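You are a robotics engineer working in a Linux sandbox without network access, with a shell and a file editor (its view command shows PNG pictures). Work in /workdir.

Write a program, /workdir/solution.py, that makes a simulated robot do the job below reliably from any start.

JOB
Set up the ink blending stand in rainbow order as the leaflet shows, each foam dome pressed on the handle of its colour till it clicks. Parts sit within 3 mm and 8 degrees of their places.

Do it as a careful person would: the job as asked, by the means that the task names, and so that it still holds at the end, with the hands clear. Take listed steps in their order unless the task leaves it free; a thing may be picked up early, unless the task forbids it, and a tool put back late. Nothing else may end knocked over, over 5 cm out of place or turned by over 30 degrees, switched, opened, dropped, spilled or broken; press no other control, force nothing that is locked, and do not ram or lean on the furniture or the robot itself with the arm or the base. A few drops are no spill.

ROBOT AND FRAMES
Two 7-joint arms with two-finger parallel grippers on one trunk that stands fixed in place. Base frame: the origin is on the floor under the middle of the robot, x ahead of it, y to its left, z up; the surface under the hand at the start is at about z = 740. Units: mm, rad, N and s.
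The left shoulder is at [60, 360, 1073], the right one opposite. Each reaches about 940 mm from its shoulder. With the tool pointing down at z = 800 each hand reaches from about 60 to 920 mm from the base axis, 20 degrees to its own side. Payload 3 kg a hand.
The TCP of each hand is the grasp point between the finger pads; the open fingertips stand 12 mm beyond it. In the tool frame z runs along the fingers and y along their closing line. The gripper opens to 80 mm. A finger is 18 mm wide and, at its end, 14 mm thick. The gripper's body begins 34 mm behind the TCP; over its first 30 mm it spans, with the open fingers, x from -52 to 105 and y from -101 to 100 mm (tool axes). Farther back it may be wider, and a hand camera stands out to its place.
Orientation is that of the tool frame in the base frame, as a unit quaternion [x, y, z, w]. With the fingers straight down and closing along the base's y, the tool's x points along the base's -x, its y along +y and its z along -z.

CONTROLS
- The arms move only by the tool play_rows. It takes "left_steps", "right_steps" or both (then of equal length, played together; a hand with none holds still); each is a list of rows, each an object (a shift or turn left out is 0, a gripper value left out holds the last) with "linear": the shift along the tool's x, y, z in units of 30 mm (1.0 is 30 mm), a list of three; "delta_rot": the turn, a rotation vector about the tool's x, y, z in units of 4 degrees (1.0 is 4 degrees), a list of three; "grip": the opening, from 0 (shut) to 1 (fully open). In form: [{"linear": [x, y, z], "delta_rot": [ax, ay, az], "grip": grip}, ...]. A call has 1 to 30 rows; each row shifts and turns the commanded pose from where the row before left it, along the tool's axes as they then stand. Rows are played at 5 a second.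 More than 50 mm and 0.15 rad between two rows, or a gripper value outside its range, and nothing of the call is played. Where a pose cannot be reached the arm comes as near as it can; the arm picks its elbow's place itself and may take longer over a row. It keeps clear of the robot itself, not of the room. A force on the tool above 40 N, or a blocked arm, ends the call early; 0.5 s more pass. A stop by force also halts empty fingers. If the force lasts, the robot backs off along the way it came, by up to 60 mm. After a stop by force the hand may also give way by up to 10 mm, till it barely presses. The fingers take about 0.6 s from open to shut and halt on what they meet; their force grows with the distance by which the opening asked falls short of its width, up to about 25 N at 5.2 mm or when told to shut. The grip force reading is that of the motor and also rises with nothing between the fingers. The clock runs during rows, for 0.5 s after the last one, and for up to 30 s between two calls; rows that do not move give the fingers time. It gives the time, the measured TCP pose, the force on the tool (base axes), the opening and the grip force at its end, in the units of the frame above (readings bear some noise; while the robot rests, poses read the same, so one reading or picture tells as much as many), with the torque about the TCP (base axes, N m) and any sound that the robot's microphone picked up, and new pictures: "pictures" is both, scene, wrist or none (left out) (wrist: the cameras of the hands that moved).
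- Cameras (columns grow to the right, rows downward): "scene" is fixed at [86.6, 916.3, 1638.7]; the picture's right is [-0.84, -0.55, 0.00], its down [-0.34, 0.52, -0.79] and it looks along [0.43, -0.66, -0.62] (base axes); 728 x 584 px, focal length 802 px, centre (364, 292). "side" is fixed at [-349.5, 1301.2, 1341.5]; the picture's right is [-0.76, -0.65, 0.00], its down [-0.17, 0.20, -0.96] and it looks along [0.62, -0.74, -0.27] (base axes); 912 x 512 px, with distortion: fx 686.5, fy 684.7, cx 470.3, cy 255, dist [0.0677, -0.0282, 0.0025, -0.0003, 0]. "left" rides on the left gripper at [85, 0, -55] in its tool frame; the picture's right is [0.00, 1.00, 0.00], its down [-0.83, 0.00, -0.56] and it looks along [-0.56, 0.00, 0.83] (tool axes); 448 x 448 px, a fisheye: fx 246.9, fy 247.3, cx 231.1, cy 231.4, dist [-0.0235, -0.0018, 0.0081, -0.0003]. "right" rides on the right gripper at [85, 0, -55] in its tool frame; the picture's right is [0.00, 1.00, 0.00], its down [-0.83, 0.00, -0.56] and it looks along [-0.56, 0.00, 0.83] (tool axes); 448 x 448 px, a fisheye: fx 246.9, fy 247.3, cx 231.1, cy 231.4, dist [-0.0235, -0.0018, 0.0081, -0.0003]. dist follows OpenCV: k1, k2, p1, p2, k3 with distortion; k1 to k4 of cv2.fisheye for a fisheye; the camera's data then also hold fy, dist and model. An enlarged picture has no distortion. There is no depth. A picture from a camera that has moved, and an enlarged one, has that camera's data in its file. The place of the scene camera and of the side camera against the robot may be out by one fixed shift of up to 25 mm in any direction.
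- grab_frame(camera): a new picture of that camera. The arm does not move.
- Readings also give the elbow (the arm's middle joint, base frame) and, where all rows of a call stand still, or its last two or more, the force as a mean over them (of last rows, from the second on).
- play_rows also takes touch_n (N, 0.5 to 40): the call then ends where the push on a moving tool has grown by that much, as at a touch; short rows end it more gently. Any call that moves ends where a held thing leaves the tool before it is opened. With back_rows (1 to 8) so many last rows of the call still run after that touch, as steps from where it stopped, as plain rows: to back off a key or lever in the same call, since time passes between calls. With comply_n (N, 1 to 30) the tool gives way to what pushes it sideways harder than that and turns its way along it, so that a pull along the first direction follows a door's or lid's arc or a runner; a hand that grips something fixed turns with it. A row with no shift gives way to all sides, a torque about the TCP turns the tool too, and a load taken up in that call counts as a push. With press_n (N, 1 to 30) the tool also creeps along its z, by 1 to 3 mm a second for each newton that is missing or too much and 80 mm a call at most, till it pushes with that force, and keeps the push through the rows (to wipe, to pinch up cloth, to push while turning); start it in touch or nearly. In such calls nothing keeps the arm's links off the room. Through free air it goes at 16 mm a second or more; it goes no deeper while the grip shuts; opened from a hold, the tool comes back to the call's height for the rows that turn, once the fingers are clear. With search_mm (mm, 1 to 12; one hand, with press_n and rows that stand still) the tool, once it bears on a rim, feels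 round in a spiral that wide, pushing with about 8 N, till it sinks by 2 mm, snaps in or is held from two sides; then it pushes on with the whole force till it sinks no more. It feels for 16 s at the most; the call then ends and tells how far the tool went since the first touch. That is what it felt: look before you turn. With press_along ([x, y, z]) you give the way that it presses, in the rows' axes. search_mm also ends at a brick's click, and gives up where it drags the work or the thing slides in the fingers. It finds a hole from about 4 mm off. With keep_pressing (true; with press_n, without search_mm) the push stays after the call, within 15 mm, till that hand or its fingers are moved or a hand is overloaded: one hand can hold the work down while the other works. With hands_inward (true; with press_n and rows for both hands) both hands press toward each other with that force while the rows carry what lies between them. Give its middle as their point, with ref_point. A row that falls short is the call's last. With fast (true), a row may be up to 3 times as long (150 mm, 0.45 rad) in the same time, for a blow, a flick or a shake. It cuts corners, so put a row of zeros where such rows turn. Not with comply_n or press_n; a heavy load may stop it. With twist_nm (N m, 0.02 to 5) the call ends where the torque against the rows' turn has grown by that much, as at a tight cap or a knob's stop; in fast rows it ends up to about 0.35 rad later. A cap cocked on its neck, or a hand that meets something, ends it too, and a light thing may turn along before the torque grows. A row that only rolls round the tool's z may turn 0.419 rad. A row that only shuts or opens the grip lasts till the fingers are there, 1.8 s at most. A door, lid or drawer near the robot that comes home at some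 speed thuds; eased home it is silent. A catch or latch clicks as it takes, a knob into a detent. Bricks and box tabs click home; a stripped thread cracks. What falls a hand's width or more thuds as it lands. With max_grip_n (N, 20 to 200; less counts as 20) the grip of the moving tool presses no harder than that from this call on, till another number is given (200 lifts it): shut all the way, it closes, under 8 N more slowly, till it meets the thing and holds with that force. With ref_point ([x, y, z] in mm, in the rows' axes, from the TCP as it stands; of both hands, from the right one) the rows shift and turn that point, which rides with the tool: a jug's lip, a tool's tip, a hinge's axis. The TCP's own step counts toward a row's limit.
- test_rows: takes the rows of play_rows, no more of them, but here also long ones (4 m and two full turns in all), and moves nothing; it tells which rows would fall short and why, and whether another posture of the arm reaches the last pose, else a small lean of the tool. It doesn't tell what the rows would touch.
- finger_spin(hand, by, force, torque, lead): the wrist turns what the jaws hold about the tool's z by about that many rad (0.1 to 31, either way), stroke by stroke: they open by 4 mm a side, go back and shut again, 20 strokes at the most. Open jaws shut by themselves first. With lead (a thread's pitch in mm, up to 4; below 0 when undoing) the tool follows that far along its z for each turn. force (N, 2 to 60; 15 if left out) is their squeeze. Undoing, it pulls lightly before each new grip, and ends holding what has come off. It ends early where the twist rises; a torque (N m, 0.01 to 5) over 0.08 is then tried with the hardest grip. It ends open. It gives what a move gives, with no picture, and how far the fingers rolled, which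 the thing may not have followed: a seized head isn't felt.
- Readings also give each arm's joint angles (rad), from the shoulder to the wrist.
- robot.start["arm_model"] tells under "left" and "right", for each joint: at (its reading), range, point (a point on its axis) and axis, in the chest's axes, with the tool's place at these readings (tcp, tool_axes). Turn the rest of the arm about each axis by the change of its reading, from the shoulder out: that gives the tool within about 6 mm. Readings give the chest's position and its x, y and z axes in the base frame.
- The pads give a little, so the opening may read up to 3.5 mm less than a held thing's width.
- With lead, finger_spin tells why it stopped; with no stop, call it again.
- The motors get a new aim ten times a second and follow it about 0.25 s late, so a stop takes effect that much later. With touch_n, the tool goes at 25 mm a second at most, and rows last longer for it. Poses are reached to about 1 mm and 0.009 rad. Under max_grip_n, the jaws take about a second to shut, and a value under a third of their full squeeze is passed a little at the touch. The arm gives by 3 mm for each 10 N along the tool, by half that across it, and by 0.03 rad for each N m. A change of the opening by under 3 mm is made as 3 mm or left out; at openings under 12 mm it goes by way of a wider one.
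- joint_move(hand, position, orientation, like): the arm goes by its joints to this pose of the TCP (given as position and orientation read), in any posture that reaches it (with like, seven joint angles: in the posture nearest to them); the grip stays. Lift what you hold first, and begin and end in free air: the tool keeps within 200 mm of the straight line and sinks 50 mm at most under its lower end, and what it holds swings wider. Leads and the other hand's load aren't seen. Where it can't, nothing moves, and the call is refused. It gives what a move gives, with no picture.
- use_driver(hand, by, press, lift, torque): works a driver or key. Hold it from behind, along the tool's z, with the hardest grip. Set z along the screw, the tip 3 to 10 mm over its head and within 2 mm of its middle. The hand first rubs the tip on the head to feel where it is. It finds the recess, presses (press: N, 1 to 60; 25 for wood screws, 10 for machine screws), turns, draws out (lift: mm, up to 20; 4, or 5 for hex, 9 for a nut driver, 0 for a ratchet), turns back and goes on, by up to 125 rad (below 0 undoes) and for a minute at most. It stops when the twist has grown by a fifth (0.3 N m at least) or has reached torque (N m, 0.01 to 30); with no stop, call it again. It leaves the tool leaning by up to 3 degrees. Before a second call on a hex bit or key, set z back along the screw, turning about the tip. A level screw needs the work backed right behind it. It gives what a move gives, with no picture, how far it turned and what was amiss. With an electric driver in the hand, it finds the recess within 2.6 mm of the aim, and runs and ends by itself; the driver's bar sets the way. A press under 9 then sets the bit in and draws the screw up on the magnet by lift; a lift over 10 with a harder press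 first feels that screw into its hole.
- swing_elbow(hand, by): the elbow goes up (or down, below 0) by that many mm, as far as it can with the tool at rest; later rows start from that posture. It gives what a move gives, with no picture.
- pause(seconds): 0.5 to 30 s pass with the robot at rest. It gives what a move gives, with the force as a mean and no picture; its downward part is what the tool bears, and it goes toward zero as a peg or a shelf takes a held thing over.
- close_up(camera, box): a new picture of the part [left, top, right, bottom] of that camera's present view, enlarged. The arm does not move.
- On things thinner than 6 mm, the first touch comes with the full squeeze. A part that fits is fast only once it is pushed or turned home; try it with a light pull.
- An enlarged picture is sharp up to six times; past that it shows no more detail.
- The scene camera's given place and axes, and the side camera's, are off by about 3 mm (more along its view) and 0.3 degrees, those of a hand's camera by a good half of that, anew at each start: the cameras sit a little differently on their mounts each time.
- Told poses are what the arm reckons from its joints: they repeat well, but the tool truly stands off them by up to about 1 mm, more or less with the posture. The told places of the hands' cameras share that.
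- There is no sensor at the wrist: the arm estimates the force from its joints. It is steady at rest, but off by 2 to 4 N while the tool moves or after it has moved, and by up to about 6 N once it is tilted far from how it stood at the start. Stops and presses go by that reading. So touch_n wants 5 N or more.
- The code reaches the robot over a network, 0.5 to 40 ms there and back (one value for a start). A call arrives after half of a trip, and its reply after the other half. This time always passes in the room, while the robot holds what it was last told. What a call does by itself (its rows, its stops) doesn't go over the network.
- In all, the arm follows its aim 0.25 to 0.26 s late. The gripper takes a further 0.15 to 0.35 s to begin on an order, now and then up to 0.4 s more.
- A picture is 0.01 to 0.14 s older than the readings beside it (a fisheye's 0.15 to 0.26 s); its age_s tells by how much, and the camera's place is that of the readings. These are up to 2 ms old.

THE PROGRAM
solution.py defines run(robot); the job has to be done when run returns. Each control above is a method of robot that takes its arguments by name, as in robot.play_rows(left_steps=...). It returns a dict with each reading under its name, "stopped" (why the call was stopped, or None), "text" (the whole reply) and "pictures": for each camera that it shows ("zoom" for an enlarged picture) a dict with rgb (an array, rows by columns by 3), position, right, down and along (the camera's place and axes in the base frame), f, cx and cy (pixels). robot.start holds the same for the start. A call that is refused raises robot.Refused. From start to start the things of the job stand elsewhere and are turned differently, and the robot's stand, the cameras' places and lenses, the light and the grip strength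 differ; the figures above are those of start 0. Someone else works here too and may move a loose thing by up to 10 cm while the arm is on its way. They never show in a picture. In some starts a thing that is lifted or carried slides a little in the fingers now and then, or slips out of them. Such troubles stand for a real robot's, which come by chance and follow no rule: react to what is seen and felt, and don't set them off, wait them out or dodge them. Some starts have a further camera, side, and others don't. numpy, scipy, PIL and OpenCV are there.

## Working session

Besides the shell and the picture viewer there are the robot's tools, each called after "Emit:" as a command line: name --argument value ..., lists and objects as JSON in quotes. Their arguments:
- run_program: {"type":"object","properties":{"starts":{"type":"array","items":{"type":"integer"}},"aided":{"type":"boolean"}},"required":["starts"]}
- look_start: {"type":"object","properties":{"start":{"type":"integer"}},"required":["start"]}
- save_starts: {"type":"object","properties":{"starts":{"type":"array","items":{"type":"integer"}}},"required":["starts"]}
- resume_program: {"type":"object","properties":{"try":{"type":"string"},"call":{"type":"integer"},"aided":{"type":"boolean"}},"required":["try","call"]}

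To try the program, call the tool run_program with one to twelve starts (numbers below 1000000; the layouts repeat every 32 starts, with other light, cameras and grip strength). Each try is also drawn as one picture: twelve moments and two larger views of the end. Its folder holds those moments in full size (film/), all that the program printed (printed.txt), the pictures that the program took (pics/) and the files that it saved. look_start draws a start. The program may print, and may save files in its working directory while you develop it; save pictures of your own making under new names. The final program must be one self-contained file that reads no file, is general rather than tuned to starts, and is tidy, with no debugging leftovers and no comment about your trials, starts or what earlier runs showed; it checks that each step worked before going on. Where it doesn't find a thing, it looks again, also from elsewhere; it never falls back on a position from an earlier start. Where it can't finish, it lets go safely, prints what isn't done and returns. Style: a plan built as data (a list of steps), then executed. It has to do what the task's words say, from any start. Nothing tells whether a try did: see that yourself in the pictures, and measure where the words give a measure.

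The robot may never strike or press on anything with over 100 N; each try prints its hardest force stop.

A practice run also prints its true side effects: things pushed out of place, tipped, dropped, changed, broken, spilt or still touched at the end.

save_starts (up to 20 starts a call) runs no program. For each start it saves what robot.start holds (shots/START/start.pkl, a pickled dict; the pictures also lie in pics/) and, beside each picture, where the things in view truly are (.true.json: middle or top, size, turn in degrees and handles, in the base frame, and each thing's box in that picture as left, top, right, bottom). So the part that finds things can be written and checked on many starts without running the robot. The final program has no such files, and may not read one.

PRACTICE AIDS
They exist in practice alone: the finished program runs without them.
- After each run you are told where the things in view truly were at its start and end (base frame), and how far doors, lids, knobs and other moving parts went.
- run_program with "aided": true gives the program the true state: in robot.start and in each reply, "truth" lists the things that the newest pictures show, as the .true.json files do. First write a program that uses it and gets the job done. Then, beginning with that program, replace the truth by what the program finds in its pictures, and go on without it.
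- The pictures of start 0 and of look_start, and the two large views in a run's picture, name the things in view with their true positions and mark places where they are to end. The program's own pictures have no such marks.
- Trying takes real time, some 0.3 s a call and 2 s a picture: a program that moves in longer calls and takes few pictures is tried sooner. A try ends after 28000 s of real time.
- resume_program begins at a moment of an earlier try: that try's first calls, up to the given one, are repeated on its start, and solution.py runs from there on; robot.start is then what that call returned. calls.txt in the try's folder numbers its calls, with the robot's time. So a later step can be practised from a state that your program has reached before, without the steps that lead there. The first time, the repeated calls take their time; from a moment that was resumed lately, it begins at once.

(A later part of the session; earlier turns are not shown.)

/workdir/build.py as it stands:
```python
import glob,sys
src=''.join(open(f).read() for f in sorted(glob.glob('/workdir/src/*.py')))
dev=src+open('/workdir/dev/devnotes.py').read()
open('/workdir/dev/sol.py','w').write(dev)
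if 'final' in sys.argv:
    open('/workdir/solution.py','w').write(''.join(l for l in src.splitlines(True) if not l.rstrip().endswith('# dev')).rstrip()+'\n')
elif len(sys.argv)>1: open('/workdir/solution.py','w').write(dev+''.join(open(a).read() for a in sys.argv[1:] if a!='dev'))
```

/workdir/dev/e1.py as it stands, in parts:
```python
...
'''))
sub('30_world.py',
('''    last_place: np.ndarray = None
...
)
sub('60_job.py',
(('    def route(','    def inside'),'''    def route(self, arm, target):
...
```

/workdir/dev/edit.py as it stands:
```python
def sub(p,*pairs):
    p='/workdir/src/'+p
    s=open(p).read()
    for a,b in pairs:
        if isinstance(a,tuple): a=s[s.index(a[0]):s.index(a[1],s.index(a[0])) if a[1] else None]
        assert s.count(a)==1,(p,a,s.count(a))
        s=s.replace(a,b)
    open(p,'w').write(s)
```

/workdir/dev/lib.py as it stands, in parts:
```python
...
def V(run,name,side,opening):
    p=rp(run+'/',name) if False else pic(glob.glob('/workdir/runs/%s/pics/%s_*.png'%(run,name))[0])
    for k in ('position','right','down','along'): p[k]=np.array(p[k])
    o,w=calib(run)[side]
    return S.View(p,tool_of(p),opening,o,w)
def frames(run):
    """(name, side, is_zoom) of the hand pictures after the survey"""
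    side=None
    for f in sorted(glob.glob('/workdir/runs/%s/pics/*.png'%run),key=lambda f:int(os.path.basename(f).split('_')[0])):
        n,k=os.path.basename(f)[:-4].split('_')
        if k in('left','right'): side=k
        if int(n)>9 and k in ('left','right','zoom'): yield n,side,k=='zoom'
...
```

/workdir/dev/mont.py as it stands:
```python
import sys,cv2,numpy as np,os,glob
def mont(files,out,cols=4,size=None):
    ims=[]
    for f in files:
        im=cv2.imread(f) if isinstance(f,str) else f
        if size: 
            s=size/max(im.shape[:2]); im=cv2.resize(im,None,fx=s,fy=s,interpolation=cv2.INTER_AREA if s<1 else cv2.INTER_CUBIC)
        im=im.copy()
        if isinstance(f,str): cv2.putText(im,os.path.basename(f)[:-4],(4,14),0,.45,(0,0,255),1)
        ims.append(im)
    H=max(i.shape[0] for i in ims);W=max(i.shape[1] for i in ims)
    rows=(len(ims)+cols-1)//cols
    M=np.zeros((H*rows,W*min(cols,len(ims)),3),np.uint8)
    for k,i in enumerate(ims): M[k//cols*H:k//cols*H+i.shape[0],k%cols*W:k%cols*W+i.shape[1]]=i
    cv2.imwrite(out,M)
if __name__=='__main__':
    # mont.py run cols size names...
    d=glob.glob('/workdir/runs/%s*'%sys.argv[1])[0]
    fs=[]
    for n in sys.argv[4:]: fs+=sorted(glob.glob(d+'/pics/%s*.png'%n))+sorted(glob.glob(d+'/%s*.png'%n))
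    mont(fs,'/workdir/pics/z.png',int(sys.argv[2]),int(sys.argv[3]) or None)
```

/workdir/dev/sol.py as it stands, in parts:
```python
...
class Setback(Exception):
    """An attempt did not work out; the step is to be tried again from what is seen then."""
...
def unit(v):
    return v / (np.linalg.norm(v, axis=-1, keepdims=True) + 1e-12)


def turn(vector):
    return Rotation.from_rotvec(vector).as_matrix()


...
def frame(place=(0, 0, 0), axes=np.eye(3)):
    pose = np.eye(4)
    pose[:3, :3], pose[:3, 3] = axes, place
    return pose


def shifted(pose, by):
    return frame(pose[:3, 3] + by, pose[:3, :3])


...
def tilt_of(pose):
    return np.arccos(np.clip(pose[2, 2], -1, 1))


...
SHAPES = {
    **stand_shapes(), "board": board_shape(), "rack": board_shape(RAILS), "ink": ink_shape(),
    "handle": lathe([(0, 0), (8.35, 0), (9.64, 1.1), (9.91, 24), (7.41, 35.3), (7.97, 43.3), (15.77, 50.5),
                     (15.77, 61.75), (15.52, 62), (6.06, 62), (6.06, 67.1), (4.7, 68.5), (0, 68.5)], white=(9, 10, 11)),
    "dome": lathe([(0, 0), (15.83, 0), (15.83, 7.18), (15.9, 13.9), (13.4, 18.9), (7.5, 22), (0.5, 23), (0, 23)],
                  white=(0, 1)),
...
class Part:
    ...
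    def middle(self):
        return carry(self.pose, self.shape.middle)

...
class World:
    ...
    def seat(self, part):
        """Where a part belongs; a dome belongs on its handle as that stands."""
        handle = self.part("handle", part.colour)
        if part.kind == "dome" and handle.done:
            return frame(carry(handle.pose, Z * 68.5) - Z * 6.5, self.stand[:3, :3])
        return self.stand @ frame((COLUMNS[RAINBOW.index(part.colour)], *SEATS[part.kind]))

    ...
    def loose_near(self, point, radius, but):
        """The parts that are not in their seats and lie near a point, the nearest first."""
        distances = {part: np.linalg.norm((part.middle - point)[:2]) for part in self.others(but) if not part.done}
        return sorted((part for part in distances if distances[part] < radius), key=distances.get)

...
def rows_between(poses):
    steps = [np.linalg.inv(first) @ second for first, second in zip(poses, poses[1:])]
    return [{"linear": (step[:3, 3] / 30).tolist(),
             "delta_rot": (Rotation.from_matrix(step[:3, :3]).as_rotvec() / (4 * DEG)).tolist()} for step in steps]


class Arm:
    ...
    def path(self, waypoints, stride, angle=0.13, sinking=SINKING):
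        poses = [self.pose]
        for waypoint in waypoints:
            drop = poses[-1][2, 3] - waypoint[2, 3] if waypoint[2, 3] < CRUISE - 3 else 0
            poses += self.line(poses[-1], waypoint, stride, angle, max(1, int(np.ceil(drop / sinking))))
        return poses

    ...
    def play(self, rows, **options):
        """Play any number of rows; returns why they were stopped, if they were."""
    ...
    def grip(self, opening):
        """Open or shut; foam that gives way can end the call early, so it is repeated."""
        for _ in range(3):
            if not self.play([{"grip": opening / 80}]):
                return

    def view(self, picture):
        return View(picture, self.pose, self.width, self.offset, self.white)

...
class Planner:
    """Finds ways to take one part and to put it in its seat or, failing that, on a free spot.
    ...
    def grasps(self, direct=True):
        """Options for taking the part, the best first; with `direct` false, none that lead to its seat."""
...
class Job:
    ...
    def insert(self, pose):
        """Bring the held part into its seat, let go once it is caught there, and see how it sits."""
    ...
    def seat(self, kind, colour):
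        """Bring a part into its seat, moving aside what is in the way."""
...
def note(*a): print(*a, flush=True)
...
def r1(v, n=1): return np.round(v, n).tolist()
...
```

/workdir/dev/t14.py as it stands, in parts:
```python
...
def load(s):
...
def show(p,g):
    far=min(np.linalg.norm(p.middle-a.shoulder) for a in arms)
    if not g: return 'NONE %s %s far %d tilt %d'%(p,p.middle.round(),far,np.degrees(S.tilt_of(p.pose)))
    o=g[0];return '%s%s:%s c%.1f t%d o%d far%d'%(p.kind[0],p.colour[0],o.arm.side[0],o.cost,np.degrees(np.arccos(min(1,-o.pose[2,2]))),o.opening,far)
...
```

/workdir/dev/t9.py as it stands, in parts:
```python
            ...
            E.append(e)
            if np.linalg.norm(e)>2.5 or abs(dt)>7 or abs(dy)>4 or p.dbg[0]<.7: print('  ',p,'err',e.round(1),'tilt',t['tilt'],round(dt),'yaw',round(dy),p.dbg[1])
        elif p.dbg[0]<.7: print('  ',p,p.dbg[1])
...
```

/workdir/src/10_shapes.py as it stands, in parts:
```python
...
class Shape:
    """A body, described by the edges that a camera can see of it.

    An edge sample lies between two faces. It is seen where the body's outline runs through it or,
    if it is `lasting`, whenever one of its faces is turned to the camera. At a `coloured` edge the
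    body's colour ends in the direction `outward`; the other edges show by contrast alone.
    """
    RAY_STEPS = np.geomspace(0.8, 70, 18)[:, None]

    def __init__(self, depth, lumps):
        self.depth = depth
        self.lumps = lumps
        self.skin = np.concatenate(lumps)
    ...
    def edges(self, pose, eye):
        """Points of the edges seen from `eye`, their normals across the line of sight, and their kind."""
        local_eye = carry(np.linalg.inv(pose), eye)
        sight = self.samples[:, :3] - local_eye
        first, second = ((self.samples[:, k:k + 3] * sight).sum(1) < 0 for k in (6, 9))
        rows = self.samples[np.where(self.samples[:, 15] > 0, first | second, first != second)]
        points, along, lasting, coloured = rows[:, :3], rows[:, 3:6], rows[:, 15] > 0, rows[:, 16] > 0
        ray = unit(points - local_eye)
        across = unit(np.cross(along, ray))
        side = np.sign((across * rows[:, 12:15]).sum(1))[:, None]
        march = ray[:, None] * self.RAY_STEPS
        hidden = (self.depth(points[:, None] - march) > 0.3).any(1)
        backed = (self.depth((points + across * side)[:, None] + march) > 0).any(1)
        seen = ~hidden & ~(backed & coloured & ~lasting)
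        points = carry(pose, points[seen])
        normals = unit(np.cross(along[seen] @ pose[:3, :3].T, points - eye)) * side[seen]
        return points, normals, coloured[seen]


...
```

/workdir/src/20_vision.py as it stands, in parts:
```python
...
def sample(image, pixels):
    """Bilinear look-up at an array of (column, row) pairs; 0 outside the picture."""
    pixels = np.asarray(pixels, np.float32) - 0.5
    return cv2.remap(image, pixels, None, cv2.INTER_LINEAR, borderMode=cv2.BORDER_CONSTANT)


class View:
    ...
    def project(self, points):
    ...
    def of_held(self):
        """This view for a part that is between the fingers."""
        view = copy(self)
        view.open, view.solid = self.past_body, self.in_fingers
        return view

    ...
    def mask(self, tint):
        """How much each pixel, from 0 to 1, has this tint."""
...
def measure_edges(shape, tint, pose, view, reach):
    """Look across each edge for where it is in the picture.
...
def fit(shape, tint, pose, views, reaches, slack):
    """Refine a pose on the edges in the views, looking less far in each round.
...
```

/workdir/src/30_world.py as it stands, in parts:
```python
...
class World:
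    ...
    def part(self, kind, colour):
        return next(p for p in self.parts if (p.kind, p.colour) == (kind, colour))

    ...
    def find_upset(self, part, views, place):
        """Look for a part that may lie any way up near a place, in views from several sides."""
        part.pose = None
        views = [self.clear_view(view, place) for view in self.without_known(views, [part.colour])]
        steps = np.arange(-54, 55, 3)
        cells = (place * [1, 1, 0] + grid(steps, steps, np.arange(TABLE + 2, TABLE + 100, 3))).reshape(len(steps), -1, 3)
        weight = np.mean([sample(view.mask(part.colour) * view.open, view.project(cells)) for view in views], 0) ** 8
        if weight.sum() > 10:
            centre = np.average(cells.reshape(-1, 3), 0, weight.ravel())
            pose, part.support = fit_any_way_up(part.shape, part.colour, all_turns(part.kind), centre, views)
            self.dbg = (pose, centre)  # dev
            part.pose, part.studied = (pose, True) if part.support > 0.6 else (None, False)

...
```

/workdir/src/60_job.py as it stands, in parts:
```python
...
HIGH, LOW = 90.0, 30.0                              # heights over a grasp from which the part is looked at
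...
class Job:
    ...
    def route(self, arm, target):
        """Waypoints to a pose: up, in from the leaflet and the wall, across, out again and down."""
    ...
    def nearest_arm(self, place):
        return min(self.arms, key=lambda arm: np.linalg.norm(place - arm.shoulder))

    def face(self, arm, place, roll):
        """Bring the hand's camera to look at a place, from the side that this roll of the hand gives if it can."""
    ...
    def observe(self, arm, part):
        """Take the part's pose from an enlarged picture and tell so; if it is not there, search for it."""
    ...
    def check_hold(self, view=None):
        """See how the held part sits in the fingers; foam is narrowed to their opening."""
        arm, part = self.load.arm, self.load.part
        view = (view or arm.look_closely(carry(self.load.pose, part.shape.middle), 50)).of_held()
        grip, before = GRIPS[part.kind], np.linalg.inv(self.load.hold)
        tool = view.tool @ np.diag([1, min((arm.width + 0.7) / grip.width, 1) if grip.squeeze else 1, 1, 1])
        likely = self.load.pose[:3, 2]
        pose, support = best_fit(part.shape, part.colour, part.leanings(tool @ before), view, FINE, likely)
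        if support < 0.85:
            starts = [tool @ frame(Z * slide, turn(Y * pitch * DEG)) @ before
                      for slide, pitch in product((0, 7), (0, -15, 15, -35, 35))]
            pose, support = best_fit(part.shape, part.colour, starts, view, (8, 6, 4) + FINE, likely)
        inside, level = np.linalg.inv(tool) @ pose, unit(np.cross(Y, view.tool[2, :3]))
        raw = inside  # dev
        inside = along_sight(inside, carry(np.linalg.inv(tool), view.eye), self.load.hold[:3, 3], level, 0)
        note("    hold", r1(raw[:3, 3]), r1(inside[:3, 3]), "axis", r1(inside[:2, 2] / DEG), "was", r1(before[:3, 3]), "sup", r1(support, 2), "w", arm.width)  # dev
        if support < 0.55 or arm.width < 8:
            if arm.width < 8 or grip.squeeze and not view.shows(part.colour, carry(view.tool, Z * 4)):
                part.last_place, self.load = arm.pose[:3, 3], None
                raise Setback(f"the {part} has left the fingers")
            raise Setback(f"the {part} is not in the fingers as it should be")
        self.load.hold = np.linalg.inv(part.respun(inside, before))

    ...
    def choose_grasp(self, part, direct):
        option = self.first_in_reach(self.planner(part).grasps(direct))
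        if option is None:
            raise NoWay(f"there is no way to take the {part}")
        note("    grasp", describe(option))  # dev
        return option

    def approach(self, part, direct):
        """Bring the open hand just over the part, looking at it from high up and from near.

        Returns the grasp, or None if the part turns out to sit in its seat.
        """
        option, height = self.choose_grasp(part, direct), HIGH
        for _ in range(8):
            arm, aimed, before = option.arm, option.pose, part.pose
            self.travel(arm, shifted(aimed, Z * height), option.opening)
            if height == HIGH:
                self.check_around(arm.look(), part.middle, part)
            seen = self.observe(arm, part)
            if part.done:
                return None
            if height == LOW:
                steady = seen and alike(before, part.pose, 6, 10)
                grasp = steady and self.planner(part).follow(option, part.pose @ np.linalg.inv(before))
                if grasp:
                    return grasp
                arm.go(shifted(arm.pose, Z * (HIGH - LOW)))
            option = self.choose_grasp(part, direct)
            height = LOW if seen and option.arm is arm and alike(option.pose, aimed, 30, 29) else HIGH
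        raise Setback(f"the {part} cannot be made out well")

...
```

```bash
cd /workdir && python3 - <<'E'
import sys; sys.path.insert(0,'dev')
from edit import sub
sub('30_world.py',("weight = np.mean([sample(view.mask(part.colour) * view.open, view.project(cells)) for view in views], 0) ** 8\n        if weight.sum() > 10:",
"shares = [sample(view.mask(part.colour) * view.open, view.project(cells)) / len(views) for view in views]\n        weight = np.sum(shares, 0) ** 8\n        if weight.sum() > 10:"))
E
sed -i 's/p.dbg\[0\]/p.support/g; s/p.dbg\[1\]/round(p.support,2)/g' dev/t9.py; python3 build.py dev; (python3 dev/t9.py 0 1 2 3 4 5 6 7 8 > /tmp/a.txt 2>&1 & python3 dev/t9.py 9 10 11 12 13 14 15 38 39 > /tmp/b.txt 2>&1; wait); cat /tmp/a.txt /tmp/b.txt | grep -v "leaflet\|left \[" | tr '\n' ';' | sed 's/start/\nstart/g; s/  */ /g' | cut -c1-420
```

```text
start 0; red ink err [-1.7 1.5 -1.3] tilt 0 5 yaw 1 0.63; orange ink err [-1.9 1.7 -1.7] tilt 0 5 yaw 2 0.45; yellow ink err [-1.1 1.7 -2.8] tilt 0 5 yaw 0 0.45; green ink err [-0.8 2.1 -2.6] tilt 0 2 yaw 0 0.63; blue ink err [-1. 1. -7.1] tilt 0 1 yaw 0 0.5; purple ink err [-0.7 1.8 -2.3] tilt 0 3 yaw 0 0.57; yellow handle err [ 2.5 -0.1 0.9] tilt 0 2 yaw 0 0.78; green handle err [ 2.6 -0. -1.3] tilt 0 1 yaw 0 0.94;
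start 1; red ink err [ 0.5 3.4 -2.9] tilt 0 1 yaw 1 0.68; orange ink err [-0.4 2.9 -4.2] tilt 0 2 yaw 1 0.66; yellow ink err [ 2.4 1. -5.7] tilt 0 5 yaw 0 0.63; green ink err [-0.7 3.5 -2.4] tilt 0 3 yaw 0 0.72; blue ink err [ 2.3 1.5 -5. ] tilt 0 2 yaw 0 0.58; purple ink err [ 0.8 4.3 -4.1] tilt 0 7 yaw 1 0.6; red handle err [ 1.7 -0.1 -2.5] tilt 0 1 yaw 0 0.73; green handle err [-0. 1.5 2.2] tilt 0 1 yaw 0 0.67; re
start 2; red ink err [ 0.5 1.4 -2.9] tilt 0 4 yaw 0 0.59; orange ink err [-0.2 1.3 -4.4] tilt 0 4 yaw 0 0.45; yellow ink err [ 0.6 2.3 -1.1] tilt 0 7 yaw 0 0.39; green ink err [-0.4 1.4 -1.8] tilt 0 2 yaw 3 0.52; blue ink err [ 0.7 0.7 -5.1] tilt 14 -2 yaw 0 0.55; purple ink err [-0.7 1.3 -2.6] tilt 0 3 yaw 0 0.44; orange handle err [ 2.5 -0.2 -0.6] tilt 0 0 yaw 0 0.82; orange dome err [ 3.2 -2.8 -6.2] tilt 26 -7 yaw
start 3; orange ink err [ 0. 1.5 -2.5] tilt 0 4 yaw 0 0.67; yellow ink err [ 0.2 1. -2.1] tilt 0 5 yaw -1 0.57; blue ink err [-0.6 0.2 -4.6] tilt 0 2 yaw 0 0.76; purple ink err [-0.8 0.7 -1.4] tilt 0 1 yaw -1 0.6; yellow handle err [ 0.9 -0.6 -3.3] tilt 0 1 yaw 0 0.81; green handle err [-2.3 -1.7 -1.9] tilt 0 1 yaw 0 0.9; blue handle err [ 0.2 -0.6 -2.6] tilt 0 1 yaw 0 0.85; red dome err [-1. -0.1 0.1] tilt 0 8 yaw 0
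start 4; red ink err [-0.3 3.3 -1.7] tilt 0 4 yaw 1 0.53; orange ink err [ 1.2 2.2 -6.7] tilt 0 5 yaw 1 0.52; yellow ink err [ 1.9 0.2 -6.8] tilt 0 9 yaw 0 0.5; green ink err [-0.2 4.1 -4.2] tilt 0 5 yaw 0 0.51; blue ink err [-0.7 3.3 -2.4] tilt 0 3 yaw -1 0.52; purple ink err [-0.3 2.7 -4.4] tilt 0 5 yaw 0 0.5; red handle err [ 1.6 -0. -2.6] tilt 0 1 yaw 0 0.66; red dome err [-0.6 2.9 -2.3] tilt 24 -10 yaw 0 0.99; o
start 5; red ink err [ 0.1 2.1 -3.6] tilt 0 1 yaw 0 0.79; orange ink err [-0.3 3.4 -3.1] tilt 0 3 yaw 1 0.63; yellow ink err [-0.5 2.6 -1.9] tilt 0 3 yaw 0 0.61; blue ink err [-0.9 2.1 -1.1] tilt 0 2 yaw 0 0.63; purple ink err [-0.2 2.4 -1.3] tilt 0 2 yaw 1 0.67; red handle err [ 2.8 -0.7 -0.5] tilt 0 1 yaw 0 0.82; green handle err [ 2.5 -0.8 0.4] tilt 0 0 yaw 0 0.93; purple handle err [ 2.7 -0.8 0.7] tilt 0 1 yaw 0 
start 6; red ink err [-2.7 2.3 -1.4] tilt 21 0 yaw 1 0.55; orange ink err [-1.3 1.2 -2.4] tilt 0 3 yaw -1 0.46; yellow ink err [ 1.1 0.8 -4.9] tilt 0 4 yaw 3 0.52; green ink err [-0.1 1.3 -2.7] tilt 0 2 yaw 0 0.56; blue ink err [-1.6 0.7 -2.3] tilt 0 0 yaw 1 0.68; purple ink err [-0.4 0.8 -2.7] tilt 0 1 yaw 1 0.5; red handle err [ 2.7 -0.4 0.1] tilt 0 0 yaw 0 0.77; orange handle err [ 3.5 -0.4 -1.8] tilt 83 1 yaw 0 0
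start 7; red ink err [ 0. 0.8 -1.7] tilt 0 4 yaw 0 0.62; orange ink err [ 1.4 0.6 -4.2] tilt 0 4 yaw 0 0.55; yellow ink err [ 1.3 1.4 -1.2] tilt 0 7 yaw -1 0.54; green ink err [ 0.4 1.9 -2.2] tilt 0 3 yaw 0 0.67; blue ink err [ 0.3 2.2 -1. ] tilt 17 -2 yaw 3 0.58; purple ink err [ 0.8 1.5 -2.5] tilt 0 2 yaw 2 0.61; yellow handle err [ 2.7 -0.2 0.2] tilt 0 0 yaw 0 0.89; blue handle err [ 2.5 -0.1 -0.7] tilt 0 0 yaw 0 
start 8; red ink err [-0.8 1.5 -1.8] tilt 0 1 yaw 1 0.71; orange ink err [-0.2 2.6 -0.9] tilt 0 3 yaw 0 0.52; yellow ink err [ 0.7 2.7 -1.2] tilt 0 6 yaw 2 0.49; green ink err [-0.6 1.8 -0.6] tilt 0 2 yaw 0 0.62; blue ink err [ 0.9 1.3 -2.6] tilt 0 3 yaw 2 0.6; purple ink err [-0.3 2.2 -1. ] tilt 0 2 yaw 0 0.52; orange handle err [-0.6 1.9 2.1] tilt 0 0 yaw 0 0.73; yellow handle err [2.8 0.3 2.2] tilt 0 2 yaw 0 0.66;
start 9; red ink err [ 2.5 1.2 -6.4] tilt 0 2 yaw 1 0.59; orange ink err [ 2. 3.2 -5.2] tilt 0 4 yaw 1 0.56; yellow ink err [-0.2 2.8 -0.1] tilt 0 3 yaw 0 0.49; green ink err [-0. 3.2 -2.9] tilt 0 3 yaw 2 0.62; blue ink err [ 0.8 3.6 -0. ] tilt 0 4 yaw -1 0.48; purple ink err [0.3 3.3 0.7] tilt 0 2 yaw 2 0.55; blue handle err [ 1.4 0.1 -2. ] tilt 0 2 yaw 0 0.69; red dome err [ 0.5 2.1 -1.3] tilt 0 1 yaw 0 1.0; orange
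start 10; red ink err [ 1.2 2.2 -2.8] tilt 19 -1 yaw 1 0.65; orange ink err [ 1. 1.3 -2.2] tilt 0 4 yaw -1 0.59; yellow ink err [ 1.2 1.8 -2.6] tilt 0 5 yaw 0 0.59; green ink err [ 0.7 2.4 -2.3] tilt 0 1 yaw 2 0.63; blue ink err [ 1. 2.1 -1.8] tilt 0 3 yaw 0 0.56; purple ink err [ 0.7 2.2 -0.9] tilt 0 4 yaw 0 0.52; green handle err [-2.7 0.9 4. ] tilt 0 0 yaw 0 0.89; purple handle err [-1.4 0.2 4.3] tilt 0 1 yaw 0 0.
start 11; red ink err [-1.3 2.2 -1.4] tilt 0 3 yaw 0 0.6; orange ink err [ 0.8 2.6 -4. ] tilt 0 2 yaw 2 0.67; yellow ink err [ 1. 1.2 -3.6] tilt 0 4 yaw 0 0.51; green ink err [ 0. 2.7 -0.8] tilt 0 1 yaw 0 0.71; blue ink err [-1.3 1.8 -0.8] tilt 0 1 yaw 0 0.7; purple ink err [-0.3 2.6 -0.7] tilt 0 2 yaw 0 0.58; green handle err [ 0.5 2.2 -1.1] tilt 0 2 yaw 0 0.68; mean err [ 0.08 1.57 -1.19] [0.84 0.8 1.09];
start 12; red ink err [-1.7 2.9 -2.8] tilt 0 1 yaw 0 0.88; orange ink err [ 0.3 2.9 -3.7] tilt 0 2 yaw 3 0.63; yellow ink err [ 0.4 1.5 -3.3] tilt 0 5 yaw 0 0.55; green ink err [-0.9 2.2 -2.8] tilt 0 1 yaw 0 0.65; blue ink err [-0.4 1. -4.9] tilt 0 1 yaw -1 0.65; purple ink err [-0.3 2.7 -2.7] tilt 0 3 yaw 0 0.56; red handle err [ 2.2 -1.4 -1.4] tilt 0 0 yaw 0 0.93; orange handle err [ 2.4 -1.5 0.8] tilt 0 1 yaw 0 0.
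start 13; red ink err [-1.4 2.4 -0.3] tilt 0 2 yaw 0 0.66; orange ink err [-0. 2.7 -3.6] tilt 0 3 yaw 0 0.58; yellow ink err [ 0.9 5.1 -2.8] tilt 0 7 yaw 6 0.48; green ink err [-0.6 3.4 -1.9] tilt 0 4 yaw 1 0.54; blue ink err [-0.9 2. -0.9] tilt 17 -2 yaw 0 0.65; purple ink err [-0.1 4.1 -3.4] tilt 0 6 yaw 3 0.56; red dome err [-1.4 2.3 -0.7] tilt 29 -23 yaw 0 0.98; orange dome err [ 0.3 -0.8 -1.2] tilt 0 7 yaw 0 0.9
start 14; orange ink err [-0.6 1.8 -2.4] tilt 0 4 yaw 1 0.65; yellow ink err [-0.2 1.1 -1.9] tilt 17 -1 yaw 1 0.65; green ink err [-0.1 1.3 -1.1] tilt 0 1 yaw 0 0.7; blue ink err [-0.7 1.4 -0.8] tilt 0 3 yaw 0 0.59; purple ink err [-0.4 1.8 -1. ] tilt 0 2 yaw 0 0.52; red dome err [-0.5 1.8 0.3] tilt 28 -22 yaw 0 1.0; orange dome err [ 2. -0.5 -1.6] tilt 0 9 yaw 0 1.0; yellow dome err [-1. 1.2 0.2] tilt 0 9 yaw 0 1.0;
start 15; red ink err [ 0.4 2. -1.7] tilt 18 -2 yaw 1 0.66; orange ink err [ 0.5 1.6 -2.1] tilt 0 3 yaw 1 0.56; MISSING yellow ink; green ink err [ 1.4 2.4 -1.5] tilt 0 2 yaw 1 0.63; blue ink err [ 2.3 1.7 -3.3] tilt 14 0 yaw 2 0.59; purple ink err [ 0.4 2. -1.7] tilt 0 2 yaw 1 0.57; purple handle err [ 2.2 -1.2 -1. ] tilt 0 1 yaw 0 0.94; red dome err [ 1.2 1.2 -1.1] tilt 21 -8 yaw 0 0.99; yellow dome err [ 1.4 1.7 -
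start 38; red ink err [-1.9 3.6 -1.2] tilt 21 1 yaw 3 0.63; orange ink err [-0.5 2.9 -2.1] tilt 0 3 yaw 1 0.59; yellow ink err [ 0.9 1.8 -4. ] tilt 0 3 yaw 1 0.59; green ink err [-1.1 1.9 -1.6] tilt 0 1 yaw 0 0.65; blue ink err [-1.8 1.5 -1.4] tilt 0 1 yaw 1 0.71; purple ink err [-1.1 2.3 -1.3] tilt 0 0 yaw 1 0.61; orange handle err [ 3. -0.7 -2.2] tilt 83 0 yaw 0 0.91; orange dome err [2.4 0.2 0.9] tilt 0 11 yaw 0 0
start 39; red ink err [-0.5 -0.1 -3.3] tilt 0 3 yaw -1 0.62; orange ink err [ 1.5 -0.4 -7.6] tilt 0 4 yaw -1 0.51; yellow ink err [-0.9 3.9 -0.1] tilt 0 7 yaw -2 0.52; green ink err [-0.6 2.6 0.2] tilt 0 3 yaw 2 0.51; blue ink err [-0.4 3.6 -1.1] tilt 17 -2 yaw 2 0.57; purple ink err [-0.1 2.3 -3.1] tilt 0 4 yaw 0 0.56; orange dome err [0.8 0.8 1.7] tilt 0 7 yaw 0 0.89; yellow dome err [-0.6 0.3 -1.5] tilt 24 -13 yaw
```

```bash
cd /workdir && grep -c MISSING /tmp/a.txt /tmp/b.txt; cat > dev/w1.py <<'E'
import sys; sys.path.insert(0,'/workdir/dev')
from lib import *
def marks(view,shape,tint,pose,reach=0.8):
    pts,n,found,st,col,px=S.measure_edges(shape,tint,pose,view,reach)
    im=cv2.cvtColor(view.picture['rgb'],cv2.COLOR_RGB2BGR).copy()
    hit=np.minimum(st*2,1)*(np.abs(found)<0.7)
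    for p,h in zip(view.project(pts),hit): cv2.circle(im,tuple(int(c) for c in p),2,(0,255,0) if h>.7 else (0,255,255) if h>.3 else (255,0,255),-1)
    return im
if __name__=='__main__':
  run='014_start0'; ims=[]
  L=[(n,s) for n,s,z in frames(run) if z]
  for (n,s),col,pl,pitch in ((L[2],'red',(9.7,.1,26),-17),(L[7],'orange',(.5,-.4,25.9),0),(L[12],'orange',(0,-.4,25.8),0)):
    v=V(run,n,s,35.2).of_held()
    pose=v.tool@S.frame(pl,S.turn(S.Y*-pitch*S.DEG)@S.DOWN)
    p,sup=S.fit(S.SHAPES['ink'],col,pose,[v],(6,4)+S.FINE,S.LOOSE); print(n,sup,(np.linalg.inv(v.tool)@p)[:3,3])
    ims.append(marks(v,S.SHAPES['ink'],col,p))
  mont(ims,'/workdir/pics/z.png',3,448)
E
python3 dev/w1.py
```

```text
/tmp/a.txt:0
/tmp/b.txt:1
026 0.4798252386972308 [11.75  0.35 27.13]
059 0.8398890011012554 [ 0.65  0.   25.92]
087 0.8076215751469136 [ 0.14  0.06 25.75]
```

View /workdir/pics/z.png

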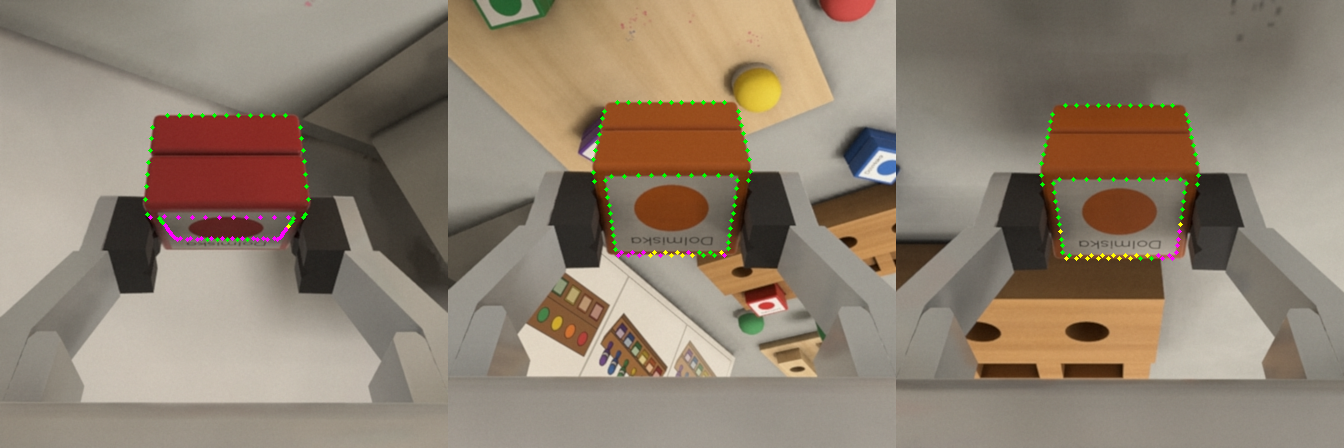

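```bash
cd /workdir && python3 - <<'E'
import sys; sys.path.insert(0,'dev')
from edit import sub
sub('10_shapes.py',('''        sight = self.samples[:, :3] - local_eye
        first, second = ((self.samples[:, k:k + 3] * sight).sum(1) < 0 for k in (6, 9))
        rows = self.samples[np.where(self.samples[:, 15] > 0, first | second, first != second)]
''','''        sight = unit(local_eye - self.samples[:, :3])
        first, second = ((self.samples[:, k:k + 3] * sight).sum(1) for k in (6, 9))
        rows = self.samples[np.where(self.samples[:, 15] > 0, np.maximum(first, second) > 0.3, first * second < 0)]
'''),("whenever one of its faces is turned to the camera","whenever one of its faces is well turned to the camera"))
sub('60_job.py',("if support < 0.55 or arm.width < 8:","if support < 0.5 or arm.width < 8:"))
E
cat > dev/x_drop.py <<'E'

# drops put in on purpose: every listed part is let go once on its way
DROP = {("ink", "red"), ("ink", "green"), ("ink", "blue"), ("handle", "red"), ("handle", "green"), ("dome", "red"), ("dome", "green")}
_insert = Job.insert
def insert_with_drop(self, pose):
    part, arm = self.load.part, self.load.arm
    if (part.kind, part.colour) in DROP:
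        DROP.discard((part.kind, part.colour))
        rng = np.random.default_rng(int(self.readings["time"] * 10))
        rows = rows_between(arm.path(self.route(arm, shifted(pose, Z * 63)), 45))
        k = int(len(rows) * rng.uniform(0.3, 0.95))
        rows = rows[:k + 2][:30]
        rows[max(len(rows) - 3, 0)]["grip"] = 0.75
        arm.play(rows)
        note("DROPPED", part, r1(arm.pose[:3, 3]))
        arm.grip(0)
        raise Setback("dropped")
    return _insert(self, pose)
Job.insert = insert_with_drop
def build_plan():
    C = ("red", "green")
    return ([("survey",)] + [("seat", "ink", c) for c in ("red", "green", "blue")] + [("seat", "handle", c) for c in C]
            + [s for c in C for s in (("seat", "dome", c), ("press", c))] + [("inspect",), ("park",)])
E
python3 build.py dev/x_drop.py && python3 dev/w1.py && python3 dev/v1.py 11
```

```text
026 0.825 [12.06  0.04 26.88]
059 0.8398890011012554 [ 0.65  0.   25.92]
087 0.8076215751469136 [ 0.14  0.06 25.75]
11 65s 20 moves ir(0):r c15 t37 sta | hp(0):l c8 t42 sta | db(0):l c8 t23 sta LEFT ['purple dome']
```

```bash
cd /workdir && cat > dev/w2.py <<'E'
import sys; sys.path.insert(0,'/workdir/dev')
from t14 import *
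W=load(11)
p=W.part('dome','purple'); print(p.middle.round(), np.degrees(S.tilt_of(p.pose)), p.pose[:3,2], W.back_wall, W.right_wall, W.leaflet[:3,3], [(k,b[:2,3].round()) for k,b in W.boards])
print([(str(o),o.middle.round()) for o in W.loose_near(p.middle,200,p)])
print(show(p,S.Planner(W,arms,p).grasps()))
for q in W.parts:
    if q is not p: q.pose=W.seat(q); q.done=True
print(show(p,S.Planner(W,arms,p).grasps()))
E
python3 dev/w2.py; python3 dev/mont.py 009_start11 3 448 00[456]_right
```

```text
[ 548. -516.  752.] 8.537736462515939e-07 [0. 0. 1.] 1028.0 -828.0 [ 820. -200.  740.] [('board', array([ 664., -499.])), ('rack', array([666., 121.]))]
[('red dome', array([ 600., -568.,  760.])), ('yellow dome', array([ 569., -395.,  760.])), ('orange ink', array([ 673., -572.,  761.])), ('green ink', array([ 673., -428.,  761.])), ('purple ink', array([ 704., -497.,  761.]))]
NONE purple dome [ 548. -516.  752.] far 604 tilt 0
NONE purple dome [ 548. -516.  752.] far 604 tilt 0
```

View /workdir/pics/z.png

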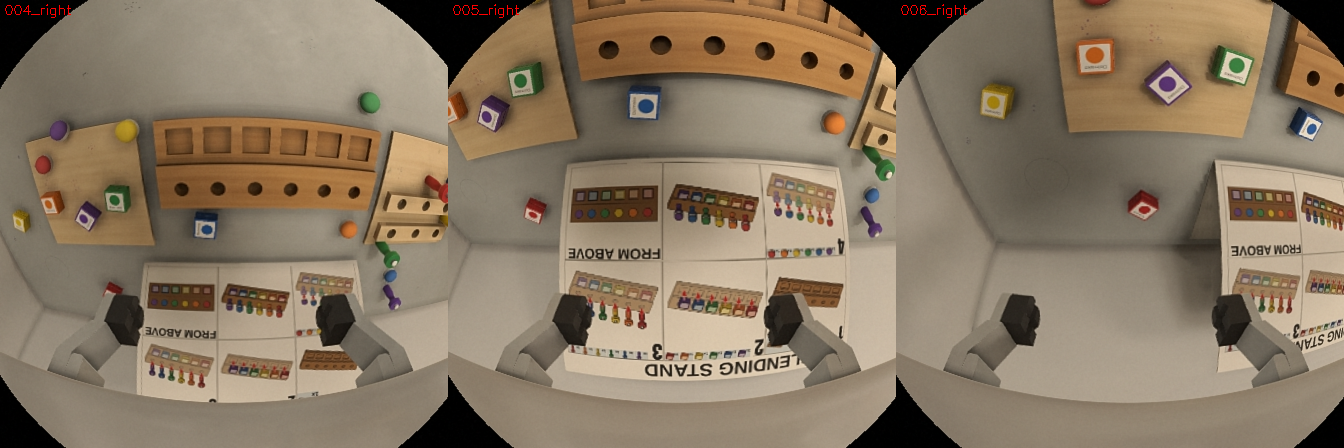

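```bash
cd /workdir && python3 - <<'E'
import sys; sys.path.insert(0,'dev')
from edit import sub
sub('60_job.py',('''        option, height = self.choose_grasp(part, direct), HIGH
        for _ in range(8):
''','''        try:
            option, height = self.choose_grasp(part, direct), HIGH
        except NoWay:
            arm = self.nearest_arm(part.middle)
            if self.face(arm, part.middle, 0) and self.observe(arm, part) and part.done:
                return None
            option, height = self.choose_grasp(part, direct), HIGH
        for _ in range(8):
'''))
E
python3 build.py dev/x_drop.py
```

```text
(no output)
```

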